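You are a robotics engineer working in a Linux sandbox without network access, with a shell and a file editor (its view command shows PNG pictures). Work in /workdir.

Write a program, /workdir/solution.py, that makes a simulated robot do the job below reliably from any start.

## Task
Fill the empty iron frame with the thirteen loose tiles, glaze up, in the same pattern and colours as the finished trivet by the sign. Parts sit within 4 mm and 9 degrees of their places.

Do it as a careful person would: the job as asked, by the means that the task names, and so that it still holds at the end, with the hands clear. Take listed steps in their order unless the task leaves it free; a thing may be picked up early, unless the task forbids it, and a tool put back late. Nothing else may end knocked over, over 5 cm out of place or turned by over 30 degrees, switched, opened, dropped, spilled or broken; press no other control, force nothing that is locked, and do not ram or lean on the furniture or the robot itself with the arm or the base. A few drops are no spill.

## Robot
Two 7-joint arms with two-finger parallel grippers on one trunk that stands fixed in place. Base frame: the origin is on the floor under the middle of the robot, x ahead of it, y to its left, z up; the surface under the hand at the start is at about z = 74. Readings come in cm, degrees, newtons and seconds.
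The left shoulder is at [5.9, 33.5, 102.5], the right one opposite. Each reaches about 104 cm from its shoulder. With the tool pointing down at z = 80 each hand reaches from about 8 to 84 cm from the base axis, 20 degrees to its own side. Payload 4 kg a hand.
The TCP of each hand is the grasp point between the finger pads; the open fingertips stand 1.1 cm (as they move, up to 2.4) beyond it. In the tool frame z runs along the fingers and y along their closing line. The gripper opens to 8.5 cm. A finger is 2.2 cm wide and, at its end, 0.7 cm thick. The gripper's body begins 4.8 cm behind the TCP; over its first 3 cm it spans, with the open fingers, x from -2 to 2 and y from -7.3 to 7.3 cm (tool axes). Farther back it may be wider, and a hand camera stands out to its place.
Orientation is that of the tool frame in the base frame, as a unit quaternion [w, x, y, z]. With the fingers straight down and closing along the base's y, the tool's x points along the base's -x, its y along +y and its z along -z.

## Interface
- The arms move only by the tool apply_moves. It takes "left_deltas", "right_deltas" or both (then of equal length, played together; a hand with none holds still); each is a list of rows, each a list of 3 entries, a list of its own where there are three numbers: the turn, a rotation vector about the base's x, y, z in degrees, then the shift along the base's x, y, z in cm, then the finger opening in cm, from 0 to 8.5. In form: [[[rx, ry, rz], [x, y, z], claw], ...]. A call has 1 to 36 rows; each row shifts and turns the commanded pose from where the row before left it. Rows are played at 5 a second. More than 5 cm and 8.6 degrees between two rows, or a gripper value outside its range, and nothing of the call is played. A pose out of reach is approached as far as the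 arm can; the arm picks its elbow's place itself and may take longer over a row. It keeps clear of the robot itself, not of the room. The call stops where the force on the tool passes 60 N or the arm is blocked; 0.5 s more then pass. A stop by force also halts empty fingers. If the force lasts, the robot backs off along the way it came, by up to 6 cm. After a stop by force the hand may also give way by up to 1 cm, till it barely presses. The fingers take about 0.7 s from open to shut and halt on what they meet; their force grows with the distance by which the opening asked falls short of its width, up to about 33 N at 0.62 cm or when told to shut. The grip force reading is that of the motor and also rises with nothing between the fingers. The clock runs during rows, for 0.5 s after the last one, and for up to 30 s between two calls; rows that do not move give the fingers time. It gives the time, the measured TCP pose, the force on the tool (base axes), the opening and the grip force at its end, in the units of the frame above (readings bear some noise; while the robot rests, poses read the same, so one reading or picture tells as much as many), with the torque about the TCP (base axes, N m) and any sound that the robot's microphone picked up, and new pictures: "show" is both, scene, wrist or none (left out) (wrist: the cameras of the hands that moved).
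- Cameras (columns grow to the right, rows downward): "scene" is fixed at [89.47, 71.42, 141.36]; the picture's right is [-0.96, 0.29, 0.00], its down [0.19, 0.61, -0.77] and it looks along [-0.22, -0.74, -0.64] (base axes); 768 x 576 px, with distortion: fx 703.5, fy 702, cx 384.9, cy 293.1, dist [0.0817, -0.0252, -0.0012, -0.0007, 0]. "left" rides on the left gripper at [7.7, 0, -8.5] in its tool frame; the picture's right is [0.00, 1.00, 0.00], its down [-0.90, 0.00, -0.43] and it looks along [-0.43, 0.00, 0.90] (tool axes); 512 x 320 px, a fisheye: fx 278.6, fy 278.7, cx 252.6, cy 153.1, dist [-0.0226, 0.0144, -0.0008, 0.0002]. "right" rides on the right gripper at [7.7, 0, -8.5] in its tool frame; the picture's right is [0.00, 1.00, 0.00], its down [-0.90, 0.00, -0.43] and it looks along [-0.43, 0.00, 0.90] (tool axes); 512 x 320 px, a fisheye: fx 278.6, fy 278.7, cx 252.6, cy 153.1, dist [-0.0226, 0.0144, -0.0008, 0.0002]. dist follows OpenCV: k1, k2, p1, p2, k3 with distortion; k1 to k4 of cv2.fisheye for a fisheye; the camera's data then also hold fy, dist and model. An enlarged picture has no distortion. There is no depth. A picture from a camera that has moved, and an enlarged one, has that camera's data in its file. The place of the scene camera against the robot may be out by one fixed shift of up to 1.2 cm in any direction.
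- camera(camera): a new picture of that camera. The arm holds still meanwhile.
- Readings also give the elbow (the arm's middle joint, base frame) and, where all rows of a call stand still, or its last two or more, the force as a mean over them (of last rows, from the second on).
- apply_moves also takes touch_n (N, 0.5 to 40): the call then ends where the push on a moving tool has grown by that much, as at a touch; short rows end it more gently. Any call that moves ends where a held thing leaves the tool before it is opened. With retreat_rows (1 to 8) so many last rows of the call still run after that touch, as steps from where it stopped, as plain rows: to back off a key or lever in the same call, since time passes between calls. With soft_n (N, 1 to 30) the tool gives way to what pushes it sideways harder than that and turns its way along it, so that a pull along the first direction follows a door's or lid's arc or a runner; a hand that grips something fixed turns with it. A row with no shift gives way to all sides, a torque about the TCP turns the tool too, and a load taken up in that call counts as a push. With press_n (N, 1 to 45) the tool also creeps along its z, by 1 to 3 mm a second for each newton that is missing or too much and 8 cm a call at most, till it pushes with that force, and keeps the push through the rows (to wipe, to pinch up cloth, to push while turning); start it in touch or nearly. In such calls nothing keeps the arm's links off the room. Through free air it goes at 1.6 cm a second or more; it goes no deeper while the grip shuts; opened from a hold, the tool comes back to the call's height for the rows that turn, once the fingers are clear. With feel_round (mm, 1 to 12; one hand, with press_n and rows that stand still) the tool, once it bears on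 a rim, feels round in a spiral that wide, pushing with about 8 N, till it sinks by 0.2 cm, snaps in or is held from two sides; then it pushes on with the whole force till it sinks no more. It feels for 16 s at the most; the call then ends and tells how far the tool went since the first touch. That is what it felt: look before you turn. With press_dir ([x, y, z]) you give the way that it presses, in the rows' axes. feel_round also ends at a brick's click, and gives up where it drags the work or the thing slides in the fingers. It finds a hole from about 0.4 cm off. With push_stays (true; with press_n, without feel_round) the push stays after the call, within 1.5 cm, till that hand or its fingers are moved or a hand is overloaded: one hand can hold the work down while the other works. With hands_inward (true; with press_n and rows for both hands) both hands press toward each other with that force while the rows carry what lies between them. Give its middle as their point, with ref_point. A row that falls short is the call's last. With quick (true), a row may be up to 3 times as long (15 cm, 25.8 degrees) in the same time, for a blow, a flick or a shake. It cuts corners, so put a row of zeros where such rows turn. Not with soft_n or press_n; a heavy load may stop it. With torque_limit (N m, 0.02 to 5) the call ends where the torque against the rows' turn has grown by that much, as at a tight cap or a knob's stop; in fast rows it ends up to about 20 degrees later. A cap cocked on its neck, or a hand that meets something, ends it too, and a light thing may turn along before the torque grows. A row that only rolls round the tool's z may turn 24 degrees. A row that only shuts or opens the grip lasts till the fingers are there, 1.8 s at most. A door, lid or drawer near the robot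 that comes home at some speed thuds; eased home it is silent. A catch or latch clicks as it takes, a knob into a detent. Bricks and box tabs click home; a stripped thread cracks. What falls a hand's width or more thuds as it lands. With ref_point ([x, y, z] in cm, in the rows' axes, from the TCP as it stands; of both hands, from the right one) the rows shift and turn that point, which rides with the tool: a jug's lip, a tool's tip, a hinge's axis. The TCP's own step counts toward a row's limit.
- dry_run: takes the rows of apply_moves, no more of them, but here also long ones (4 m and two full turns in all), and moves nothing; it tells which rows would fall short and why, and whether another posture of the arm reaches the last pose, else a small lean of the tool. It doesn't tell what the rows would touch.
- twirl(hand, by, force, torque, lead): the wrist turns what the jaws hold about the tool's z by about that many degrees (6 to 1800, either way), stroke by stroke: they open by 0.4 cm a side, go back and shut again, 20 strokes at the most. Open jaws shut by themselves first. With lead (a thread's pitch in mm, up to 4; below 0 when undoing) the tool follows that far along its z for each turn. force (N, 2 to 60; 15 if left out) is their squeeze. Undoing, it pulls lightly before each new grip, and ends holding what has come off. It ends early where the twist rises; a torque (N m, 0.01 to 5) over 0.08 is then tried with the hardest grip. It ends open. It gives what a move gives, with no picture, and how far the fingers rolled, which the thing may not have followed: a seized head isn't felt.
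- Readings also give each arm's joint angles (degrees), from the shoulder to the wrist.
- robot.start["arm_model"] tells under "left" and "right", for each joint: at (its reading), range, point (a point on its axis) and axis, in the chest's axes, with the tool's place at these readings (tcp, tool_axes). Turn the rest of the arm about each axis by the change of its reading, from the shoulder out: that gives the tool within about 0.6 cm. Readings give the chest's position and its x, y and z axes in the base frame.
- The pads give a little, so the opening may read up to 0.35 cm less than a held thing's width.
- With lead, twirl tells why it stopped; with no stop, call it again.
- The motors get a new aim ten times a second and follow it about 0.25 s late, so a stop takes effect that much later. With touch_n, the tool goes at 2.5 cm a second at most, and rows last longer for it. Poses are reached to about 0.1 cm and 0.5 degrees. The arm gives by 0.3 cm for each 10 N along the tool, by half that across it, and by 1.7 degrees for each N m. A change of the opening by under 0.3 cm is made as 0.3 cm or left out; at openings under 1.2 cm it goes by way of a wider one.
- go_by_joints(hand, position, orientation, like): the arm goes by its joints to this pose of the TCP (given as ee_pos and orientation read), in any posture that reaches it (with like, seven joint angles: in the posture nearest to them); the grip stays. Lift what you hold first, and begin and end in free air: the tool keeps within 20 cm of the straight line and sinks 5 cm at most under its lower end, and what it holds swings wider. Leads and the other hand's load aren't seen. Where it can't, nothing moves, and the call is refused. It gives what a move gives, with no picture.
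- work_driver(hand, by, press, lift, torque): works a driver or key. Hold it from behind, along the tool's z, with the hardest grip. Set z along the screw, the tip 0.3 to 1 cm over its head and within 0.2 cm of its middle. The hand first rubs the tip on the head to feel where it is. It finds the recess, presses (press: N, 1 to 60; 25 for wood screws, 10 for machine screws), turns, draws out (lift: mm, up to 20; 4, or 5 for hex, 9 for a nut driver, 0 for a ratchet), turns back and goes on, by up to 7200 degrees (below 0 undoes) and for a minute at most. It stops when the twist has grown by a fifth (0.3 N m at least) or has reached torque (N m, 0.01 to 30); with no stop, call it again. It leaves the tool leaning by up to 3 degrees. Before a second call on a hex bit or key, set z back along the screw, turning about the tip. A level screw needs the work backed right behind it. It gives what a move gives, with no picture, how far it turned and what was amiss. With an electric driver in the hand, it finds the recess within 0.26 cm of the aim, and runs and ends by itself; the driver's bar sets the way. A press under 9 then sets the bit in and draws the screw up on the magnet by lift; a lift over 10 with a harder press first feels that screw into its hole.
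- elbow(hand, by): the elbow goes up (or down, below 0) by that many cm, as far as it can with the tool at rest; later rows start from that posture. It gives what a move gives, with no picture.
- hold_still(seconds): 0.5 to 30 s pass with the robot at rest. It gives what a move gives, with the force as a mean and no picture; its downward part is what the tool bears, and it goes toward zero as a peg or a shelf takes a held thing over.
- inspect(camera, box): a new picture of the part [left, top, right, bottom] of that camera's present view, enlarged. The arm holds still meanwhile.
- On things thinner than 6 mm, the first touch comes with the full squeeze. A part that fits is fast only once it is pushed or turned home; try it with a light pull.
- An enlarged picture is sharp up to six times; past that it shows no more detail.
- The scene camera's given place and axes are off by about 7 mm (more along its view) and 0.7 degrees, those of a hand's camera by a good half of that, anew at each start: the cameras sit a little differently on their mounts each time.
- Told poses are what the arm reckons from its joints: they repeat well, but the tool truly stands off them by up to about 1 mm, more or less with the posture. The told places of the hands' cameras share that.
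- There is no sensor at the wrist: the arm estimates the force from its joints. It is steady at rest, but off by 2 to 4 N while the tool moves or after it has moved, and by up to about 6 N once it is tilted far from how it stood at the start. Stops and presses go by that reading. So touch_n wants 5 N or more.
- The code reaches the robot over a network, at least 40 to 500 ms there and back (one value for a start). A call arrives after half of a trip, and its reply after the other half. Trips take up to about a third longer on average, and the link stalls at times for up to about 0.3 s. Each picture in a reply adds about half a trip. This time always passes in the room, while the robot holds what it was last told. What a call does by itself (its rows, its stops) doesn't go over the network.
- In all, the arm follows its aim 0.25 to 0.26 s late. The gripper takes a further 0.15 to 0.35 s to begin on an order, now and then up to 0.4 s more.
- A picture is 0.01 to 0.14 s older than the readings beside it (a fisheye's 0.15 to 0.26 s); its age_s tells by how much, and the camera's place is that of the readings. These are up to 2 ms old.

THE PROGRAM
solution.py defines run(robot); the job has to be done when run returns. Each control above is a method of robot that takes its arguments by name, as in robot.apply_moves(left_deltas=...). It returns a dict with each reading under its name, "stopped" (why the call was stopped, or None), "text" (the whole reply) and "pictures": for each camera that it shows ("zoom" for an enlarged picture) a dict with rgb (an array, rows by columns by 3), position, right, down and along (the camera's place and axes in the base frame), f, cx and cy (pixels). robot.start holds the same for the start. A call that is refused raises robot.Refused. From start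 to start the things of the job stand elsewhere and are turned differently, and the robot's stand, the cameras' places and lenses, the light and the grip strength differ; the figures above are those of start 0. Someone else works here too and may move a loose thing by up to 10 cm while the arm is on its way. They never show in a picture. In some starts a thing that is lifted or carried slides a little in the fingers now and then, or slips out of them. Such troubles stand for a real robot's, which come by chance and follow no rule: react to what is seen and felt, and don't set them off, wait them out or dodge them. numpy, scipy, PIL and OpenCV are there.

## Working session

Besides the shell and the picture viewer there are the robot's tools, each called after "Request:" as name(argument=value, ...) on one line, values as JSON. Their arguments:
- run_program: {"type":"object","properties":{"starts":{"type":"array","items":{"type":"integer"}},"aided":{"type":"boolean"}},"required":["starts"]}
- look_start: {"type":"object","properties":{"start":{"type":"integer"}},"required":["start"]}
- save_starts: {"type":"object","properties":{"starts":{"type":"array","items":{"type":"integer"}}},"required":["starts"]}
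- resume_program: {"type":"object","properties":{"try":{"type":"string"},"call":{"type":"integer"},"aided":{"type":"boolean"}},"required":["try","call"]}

Start 0 reads:
clock: 0.0
left_ee_pos: [48.9, 23.68, 101.81]
left_orientation: [0.0, 0.0, 1.0, 0.0]
left_wrist_force: [0.0, 0.0, 0.0]
left_wrist_torque: [0.0, 0.0, 0.0]
left_width: 8.53
left_grip_force: 0.1
left_joint angles: [-14.8, 24.2, -40.0, 87.1, 15.9, 74.5, 153.0]
left_elbow: [22.2, 38.0, 140.99]
right_ee_pos: [51.88, -15.81, 102.53]
right_orientation: [-0.002, -0.001, 1.0, 0.002]
right_wrist_force: [0.0, 0.0, 0.0]
right_wrist_torque: [0.0, 0.0, 0.0]
right_width: 8.53
right_grip_force: 0.0
right_joint angles: [-3.4, 31.4, -40.9, 75.7, 20.0, 80.2, 143.5]
right_elbow: [27.51, -35.0, 138.59]
chest position: [0.01, -0.01, 102.48]
chest axes: [[1.0, 0.0004, 0.0], [-0.0004, 1.0, 0.0], [0.0, 0.0, 1.0]]
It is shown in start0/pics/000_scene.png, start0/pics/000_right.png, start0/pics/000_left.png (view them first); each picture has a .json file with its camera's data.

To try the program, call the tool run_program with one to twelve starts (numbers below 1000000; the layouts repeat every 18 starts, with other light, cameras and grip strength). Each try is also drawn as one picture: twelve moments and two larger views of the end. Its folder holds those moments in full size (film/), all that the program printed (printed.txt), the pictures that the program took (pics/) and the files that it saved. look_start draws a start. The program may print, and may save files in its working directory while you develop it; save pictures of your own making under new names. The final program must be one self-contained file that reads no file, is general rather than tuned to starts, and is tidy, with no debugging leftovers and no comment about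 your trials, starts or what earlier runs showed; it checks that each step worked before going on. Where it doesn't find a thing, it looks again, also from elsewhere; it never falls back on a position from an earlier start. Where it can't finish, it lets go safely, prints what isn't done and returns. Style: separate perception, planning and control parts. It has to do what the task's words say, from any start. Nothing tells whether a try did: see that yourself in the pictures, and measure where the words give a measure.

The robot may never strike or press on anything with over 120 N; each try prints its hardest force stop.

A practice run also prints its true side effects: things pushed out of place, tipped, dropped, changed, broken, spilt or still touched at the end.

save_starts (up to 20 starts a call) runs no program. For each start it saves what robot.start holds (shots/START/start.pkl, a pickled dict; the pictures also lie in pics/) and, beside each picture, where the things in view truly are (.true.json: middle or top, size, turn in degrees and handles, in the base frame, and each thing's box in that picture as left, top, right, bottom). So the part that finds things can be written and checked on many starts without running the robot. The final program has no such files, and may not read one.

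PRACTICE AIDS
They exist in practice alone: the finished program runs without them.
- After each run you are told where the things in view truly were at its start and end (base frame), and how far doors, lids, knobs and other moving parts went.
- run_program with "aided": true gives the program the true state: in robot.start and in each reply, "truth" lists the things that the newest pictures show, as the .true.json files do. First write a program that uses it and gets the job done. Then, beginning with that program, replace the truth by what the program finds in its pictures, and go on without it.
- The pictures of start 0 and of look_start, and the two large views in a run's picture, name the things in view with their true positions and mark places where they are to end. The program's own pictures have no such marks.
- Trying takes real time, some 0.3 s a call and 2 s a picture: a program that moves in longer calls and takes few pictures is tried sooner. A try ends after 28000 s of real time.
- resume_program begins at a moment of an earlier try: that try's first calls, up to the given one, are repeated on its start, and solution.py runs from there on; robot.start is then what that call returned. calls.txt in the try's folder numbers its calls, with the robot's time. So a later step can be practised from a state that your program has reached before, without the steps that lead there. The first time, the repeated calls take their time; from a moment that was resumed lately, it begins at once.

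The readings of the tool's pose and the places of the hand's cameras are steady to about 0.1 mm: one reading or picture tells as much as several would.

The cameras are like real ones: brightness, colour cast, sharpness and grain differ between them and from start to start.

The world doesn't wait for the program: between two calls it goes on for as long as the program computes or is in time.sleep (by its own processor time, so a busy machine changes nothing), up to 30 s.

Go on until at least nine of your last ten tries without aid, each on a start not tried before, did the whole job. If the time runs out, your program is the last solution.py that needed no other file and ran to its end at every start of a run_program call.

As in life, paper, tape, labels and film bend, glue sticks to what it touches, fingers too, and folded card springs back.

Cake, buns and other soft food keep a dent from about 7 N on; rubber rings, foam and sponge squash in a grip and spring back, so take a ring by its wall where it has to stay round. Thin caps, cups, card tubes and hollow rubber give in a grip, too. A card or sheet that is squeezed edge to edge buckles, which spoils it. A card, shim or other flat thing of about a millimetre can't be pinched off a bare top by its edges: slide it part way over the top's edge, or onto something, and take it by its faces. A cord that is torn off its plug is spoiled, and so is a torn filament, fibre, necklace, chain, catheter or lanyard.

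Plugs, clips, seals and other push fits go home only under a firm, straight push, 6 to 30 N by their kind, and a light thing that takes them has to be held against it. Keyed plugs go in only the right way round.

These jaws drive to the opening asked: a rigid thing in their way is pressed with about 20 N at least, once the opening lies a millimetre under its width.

```bash
cd /workdir; ls -laR . | head -60; cat start0/pics/*.json; nproc; free -g; python3 -c "import cv2, scipy, numpy; print(cv2.__version__, scipy.__version__, numpy.__version__)"
```

```text
.:
total 16
drwxr-xr-x  4 agent agent 4096 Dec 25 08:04 .
drwxr-xr-x 22 root  root  4096 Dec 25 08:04 ..
drwxr-xr-x  2 agent agent 4096 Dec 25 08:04 pics
drwxr-xr-x  3 agent agent 4096 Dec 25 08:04 start0

./pics:
total 8
drwxr-xr-x 2 agent agent 4096 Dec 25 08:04 .
drwxr-xr-x 4 agent agent 4096 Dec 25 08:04 ..

./start0:
total 12
drwxr-xr-x 3 agent agent 4096 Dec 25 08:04 .
drwxr-xr-x 4 agent agent 4096 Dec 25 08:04 ..
drwxr-xr-x 2 agent agent 4096 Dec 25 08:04 pics

./start0/pics:
total 1028
drwxr-xr-x 2 agent agent   4096 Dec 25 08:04 .
drwxr-xr-x 3 agent agent   4096 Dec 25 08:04 ..
-rw-r--r-- 1 agent agent    270 Jan  1  1970 000_left.json
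-rw-r--r-- 1 agent agent 218104 Jan  1  1970 000_left.png
-rw-r--r-- 1 agent agent    269 Jan  1  1970 000_right.json
-rw-r--r-- 1 agent agent 240302 Jan  1  1970 000_right.png
-rw-r--r-- 1 agent agent    275 Jan  1  1970 000_scene.json
-rw-r--r-- 1 agent agent 566179 Jan  1  1970 000_scene.png
{"position": [41.06, 23.66, 110.33], "right": [-0.0007, 1.0, 0.0001], "down": [0.9029, 0.0006, 0.4298], "along": [0.4298, 0.0004, -0.9029], "f": 278.6, "cx": 252.6, "cy": 153.1, "fy": 278.7, "dist": [-0.0226, 0.0144, -0.0008, 0.0002], "model": "fisheye", "age_s": 0.227}{"position": [44.33, -15.85, 111.06], "right": [-0.002, 1.0, 0.0035], "down": [0.9039, 0.0002, 0.4277], "along": [0.4277, 0.004, -0.9039], "f": 278.6, "cx": 252.6, "cy": 153.1, "fy": 278.7, "dist": [-0.0226, 0.0144, -0.0008, 0.0002], "model": "fisheye", "age_s": 0.155}{"position": [89.47, 71.42, 141.36], "right": [-0.9567, 0.291, 0.0], "down": [0.1851, 0.6086, -0.7716], "along": [-0.2245, -0.7382, -0.6361], "f": 703.5, "cx": 384.9, "cy": 293.1, "fy": 702.0, "dist": [0.0817, -0.0252, -0.0012, -0.0007, 0], "model": "radial", "age_s": 0.059}2
               total        used        free      shared  buff/cache   available
Mem:               3           0           3           0           0           3
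Swap:              0           0           0
4.12.0 1.16.1 2.3.5
```

View /workdir/start0/pics/000_scene.png

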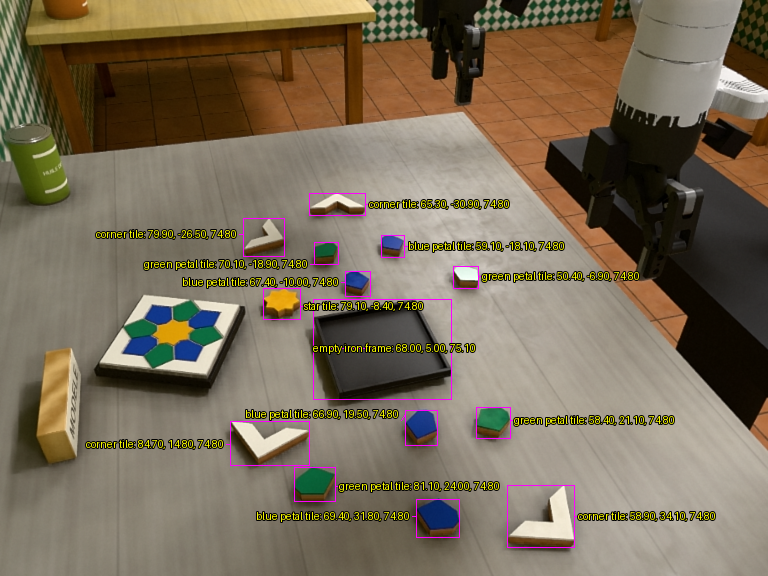

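View /workdir/start0/pics/000_right.png

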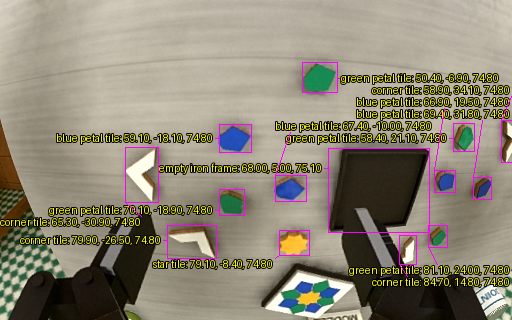

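View /workdir/start0/pics/000_left.png

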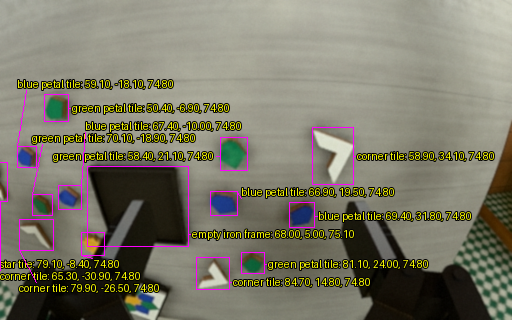

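Request:
save_starts(starts=[0,1,2,3,4,5,6,7,8,9,10,11,12,13,14,15,16,17])

```text
shots/0: start.pkl, pics/000_scene.true.json, pics/000_right.true.json, pics/000_left.true.json
shots/1: start.pkl, pics/000_scene.true.json, pics/000_right.true.json, pics/000_left.true.json
shots/2: start.pkl, pics/000_scene.true.json, pics/000_right.true.json, pics/000_left.true.json
shots/3: start.pkl, pics/000_scene.true.json, pics/000_right.true.json, pics/000_left.true.json
shots/4: start.pkl, pics/000_scene.true.json, pics/000_right.true.json, pics/000_left.true.json
shots/5: start.pkl, pics/000_scene.true.json, pics/000_right.true.json, pics/000_left.true.json
shots/6: start.pkl, pics/000_scene.true.json, pics/000_right.true.json, pics/000_left.true.json
shots/7: start.pkl, pics/000_scene.true.json, pics/000_right.true.json, pics/000_left.true.json
shots/8: start.pkl, pics/000_scene.true.json, pics/000_right.true.json, pics/000_left.true.json
shots/9: start.pkl, pics/000_scene.true.json, pics/000_right.true.json, pics/000_left.true.json
shots/10: start.pkl, pics/000_scene.true.json, pics/000_right.true.json, pics/000_left.true.json
shots/11: start.pkl, pics/000_scene.true.json, pics/000_right.true.json, pics/000_left.true.json
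shots/12: start.pkl, pics/000_scene.true.json, pics/000_right.true.json, pics/000_left.true.json
shots/13: start.pkl, pics/000_scene.true.json, pics/000_right.true.json, pics/000_left.true.json
shots/14: start.pkl, pics/000_scene.true.json, pics/000_right.true.json, pics/000_left.true.json
shots/15: start.pkl, pics/000_scene.true.json, pics/000_right.true.json, pics/000_left.true.json
shots/16: start.pkl, pics/000_scene.true.json, pics/000_right.true.json, pics/000_left.true.json
shots/17: start.pkl, pics/000_scene.true.json, pics/000_right.true.json, pics/000_left.true.json
```

```bash
cd /workdir; ls shots/0 shots/0/pics; cat shots/0/pics/000_scene.true.json; python3 -c "
import pickle
s=pickle.load(open('shots/0/start.pkl','rb'))
for k,v in s.items():
    if k=='pictures':
        for c,p in v.items():
            print(c,{a:(b if a!='rgb' else b.shape) for a,b in p.items()})
    else: print(k,':',v)
"
```

```text
shots/0:
pics
start.pkl

shots/0/pics:
000_left.json
000_left.png
000_left.true.json
000_right.json
000_right.png
000_right.true.json
000_scene.json
000_scene.png
000_scene.true.json
{"time_s": 0.0, "things": [{"name": "empty iron frame", "centre": [68.0, 5.0, 75.1], "size": [15.1, 15.1, 2.3], "yaw": -90.0, "tilt": 0, "foot_top_z": [74.0, 76.3], "box": [313, 299, 451, 399]}, {"name": "star tile", "centre": [79.1, -8.4, 74.8], "size": [5.0, 5.0, 1.6], "yaw": 47.0, "tilt": 0, "foot_top_z": [74.0, 75.6], "box": [263, 288, 300, 319]}, {"name": "green petal tile", "centre": [58.4, 21.1, 74.8], "size": [4.7, 4.0, 1.6], "yaw": 13.0, "tilt": 0, "foot_top_z": [74.0, 75.6], "box": [476, 407, 510, 438]}, {"name": "green petal tile", "centre": [70.1, -18.9, 74.8], "size": [4.7, 4.0, 1.6], "yaw": 39.0, "tilt": 0, "foot_top_z": [74.0, 75.6], "box": [314, 242, 338, 264]},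 {"name": "green petal tile", "centre": [81.1, 24.0, 74.8], "size": [4.7, 4.0, 1.6], "yaw": -173.0, "tilt": 0, "foot_top_z": [74.0, 75.6], "box": [294, 467, 335, 501]}, {"name": "green petal tile", "centre": [50.4, -6.9, 74.8], "size": [4.7, 4.0, 1.6], "yaw": 116.0, "tilt": 0, "foot_top_z": [74.0, 75.6], "box": [453, 266, 478, 288]}, {"name": "blue petal tile", "centre": [67.4, -10.0, 74.8], "size": [4.7, 4.0, 1.6], "yaw": 97.0, "tilt": 0, "foot_top_z": [74.0, 75.6], "box": [345, 271, 370, 296]}, {"name": "blue petal tile", "centre": [69.4, 31.8, 74.8], "size": [4.7, 4.0, 1.6], "yaw": -33.0, "tilt": 0, "foot_top_z": [74.0, 75.6], "box": [416, 499, 459, 537]}, {"name": "blue petal tile", "centre": [59.1, -18.1, 74.8], "size": [4.7, 4.0, 1.6], "yaw": 103.0, "tilt": 0, "foot_top_z": [74.0, 75.6], "box": [381, 235, 404, 257]}, {"name": "blue petal tile", "centre": [66.9, 19.5, 74.8], "size": [4.7, 4.0, 1.6], "yaw": 57.0, "tilt": 0, "foot_top_z": [74.0, 75.6], "box": [405, 410, 437, 445]}, {"name": "corner tile", "centre": [58.9, 34.1, 74.8], "size": [6.8, 6.8, 1.6], "yaw": 71.0, "tilt": 0, "foot_top_z": [74.0, 75.6], "box": [507, 485, 574, 547]}, {"name": "corner tile", "centre": [65.3, -30.9, 74.8], "size": [6.8, 6.8, 1.6], "yaw": -148.0, "tilt": 0, "foot_top_z": [74.0, 75.6], "box": [309, 193, 365, 215]}, {"name": "corner tile", "centre": [84.7, 14.8, 74.8], "size": [6.8, 6.8, 1.6], "yaw": 20.0, "tilt": 0, "foot_top_z": [74.0, 75.6], "box": [230, 421, 309, 465]}, {"name": "corner tile", "centre": [79.9, -26.5, 74.8], "size": [6.8, 6.8, 1.6], "yaw": 101.0, "tilt": 0, "foot_top_z": [74.0, 75.6], "box": [243, 218, 284, 256]}]}stopped : None
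text : clock: 0.0
left_ee_pos: [48.9, 23.68, 101.81]
left_orientation: [0.0, 0.0, 1.0, 0.0]
left_wrist_force: [0.0, 0.0, 0.0]
left_wrist_torque: [0.0, 0.0, 0.0]
left_width: 8.53
left_grip_force: 0.1
left_joint angles: [-14.8, 24.2, -40.0, 87.1, 15.9, 74.5, 153.0]
left_elbow: [22.2, 38.0, 140.99]
right_ee_pos: [51.88, -15.81, 102.53]
right_orientation: [-0.002, -0.001, 1.0, 0.002]
right_wrist_force: [0.0, 0.0, 0.0]
right_wrist_torque: [0.0, 0.0, 0.0]
right_width: 8.53
right_grip_force: 0.0
right_joint angles: [-3.4, 31.4, -40.9, 75.7, 20.0, 80.2, 143.5]
right_elbow: [27.51, -35.0, 138.59]
chest position: [0.01, -0.01, 102.48]
chest axes: [[1.0, 0.0004, 0.0], [-0.0004, 1.0, 0.0], [0.0, 0.0, 1.0]]
clock : 0.0
left_ee_pos : [48.9, 23.68, 101.81]
left_orientation : [0.0, 0.0, 1.0, 0.0]
left_wrist_force : [0.0, 0.0, 0.0]
left_wrist_torque : [0.0, 0.0, 0.0]
left_width : 8.53
left_grip_force : 0.1
left_joint angles : [-14.8, 24.2, -40.0, 87.1, 15.9, 74.5, 153.0]
left_elbow : [22.2, 38.0, 140.99]
right_ee_pos : [51.88, -15.81, 102.53]
right_orientation : [-0.002, -0.001, 1.0, 0.002]
right_wrist_force : [0.0, 0.0, 0.0]
right_wrist_torque : [0.0, 0.0, 0.0]
right_width : 8.53
right_grip_force : 0.0
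right_joint angles : [-3.4, 31.4, -40.9, 75.7, 20.0, 80.2, 143.5]
right_elbow : [27.51, -35.0, 138.59]
chest position : [0.01, -0.01, 102.48]
chest axes : [[1.0, 0.0004, 0.0], [-0.0004, 1.0, 0.0], [0.0, 0.0, 1.0]]
scene {'position': array([ 89.47,  71.42, 141.36]), 'right': array([-0.9567,  0.291 ,  0.    ]), 'down': array([ 0.1851,  0.6086, -0.7716]), 'along': array([-0.2245, -0.7382, -0.6361]), 'f': 703.5, 'cx': 384.9, 'cy': 293.1, 'fy': 702.0, 'dist': array([ 0.0817, -0.0252, -0.0012, -0.0007,  0.    ]), 'model': 'radial', 'age_s': 0.059, 'rgb': (576, 768, 3)}
right {'position': array([ 44.33, -15.85, 111.06]), 'right': array([-0.002 ,  1.    ,  0.0035]), 'down': array([9.039e-01, 2.000e-04, 4.277e-01]), 'along': array([ 0.4277,  0.004 , -0.9039]), 'f': 278.6, 'cx': 252.6, 'cy': 153.1, 'fy': 278.7, 'dist': array([-0.0226,  0.0144, -0.0008,  0.0002]), 'model': 'fisheye', 'age_s': 0.155, 'rgb': (320, 512, 3)}
left {'position': array([ 41.06,  23.66, 110.33]), 'right': array([-7.e-04,  1.e+00,  1.e-04]), 'down': array([9.029e-01, 6.000e-04, 4.298e-01]), 'along': array([ 4.298e-01,  4.000e-04, -9.029e-01]), 'f': 278.6, 'cx': 252.6, 'cy': 153.1, 'fy': 278.7, 'dist': array([-0.0226,  0.0144, -0.0008,  0.0002]), 'model': 'fisheye', 'age_s': 0.227, 'rgb': (320, 512, 3)}
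arm_model : {'left': {'at': [-14.81, 24.25, -39.99, 87.06, 15.91, 74.51, 153.03], 'range': [[-175.0, 175.0], [-126.0, 126.0], [-175.0, 175.0], [2.0, 145.0], [-175.0, 175.0], [-117.0, 117.0], [-175.0, 175.0]], 'point': [[6.0, 33.0, -12.84], [5.86, 33.52, 0.0], [14.05, 36.34, 19.18], [22.17, 37.98, 38.53], [39.83, 28.31, 33.13], [48.92, 23.67, 30.29], [48.91, 23.66, 13.55]], 'axis': [[0.0, 0.0, -1.0], [-0.2555, 0.9668, 0.0], [0.397, 0.1049, 0.9118], [0.3707, 0.8904, -0.2639], [0.8588, -0.4369, -0.2675], [0.4534, 0.8913, 0.0002], [-0.0002, 0.0003, -1.0]], 'slides': [False, False, False, False, False, False, False], 'tcp': [48.91, 23.66, -0.66], 'tool_axes': [[-1.0, -0.0002, 0.0002], [-0.0002, 1.0, 0.0003], [-0.0002, 0.0003, -1.0]]}, 'right': {'at': [-3.41, 31.38, -40.87, 75.72, 19.96, 80.15, 143.46], 'range': [[-175.0, 175.0], [-126.0, 126.0], [-175.0, 175.0], [2.0, 145.0], [-175.0, 175.0], [-117.0, 117.0], [-175.0, 175.0]], 'point': [[6.0, -33.0, -12.84], [5.97, -33.54, 0.0], [16.87, -34.82, 17.96], [27.47, -34.97, 36.14], [43.62, -22.21, 32.79], [51.99, -15.97, 30.98], [51.93, -15.9, 14.23]], 'axis': [[0.0, 0.0, 1.0], [0.0595, 0.9982, 0.0], [-0.5198, 0.031, -0.8537], [-0.5126, 0.7881, 0.3407], [-0.7905, -0.5881, 0.171], [-0.5962, 0.8028, 0.0046], [0.0028, -0.0036, 1.0]], 'slides': [False, False, False, False, False, False, False], 'tcp': [51.89, -15.84, 0.03], 'tool_axes': [[-1.0, -0.0011, 0.0028], [-0.0011, 1.0, 0.0036], [-0.0028, 0.0036, -1.0]]}}
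```

```bash
cd /workdir; mkdir -p tmp; python3 -c "
import pickle,cv2,numpy as np
for g in range(3):
    ims=[]
    for i in range(g*6,g*6+6):
        s=pickle.load(open(f'shots/{i}/start.pkl','rb'))
        im=s['pictures']['scene']['rgb'][:,:,::-1].copy()
        cv2.putText(im,str(i),(10,40),0,1.2,(0,0,255),2)
        ims.append(im)
    m=np.vstack([np.hstack(ims[0:2]),np.hstack(ims[2:4]),np.hstack(ims[4:6])])
    cv2.imwrite(f'tmp/m{g}.jpg',m)
"
```

```text
(no output)
```

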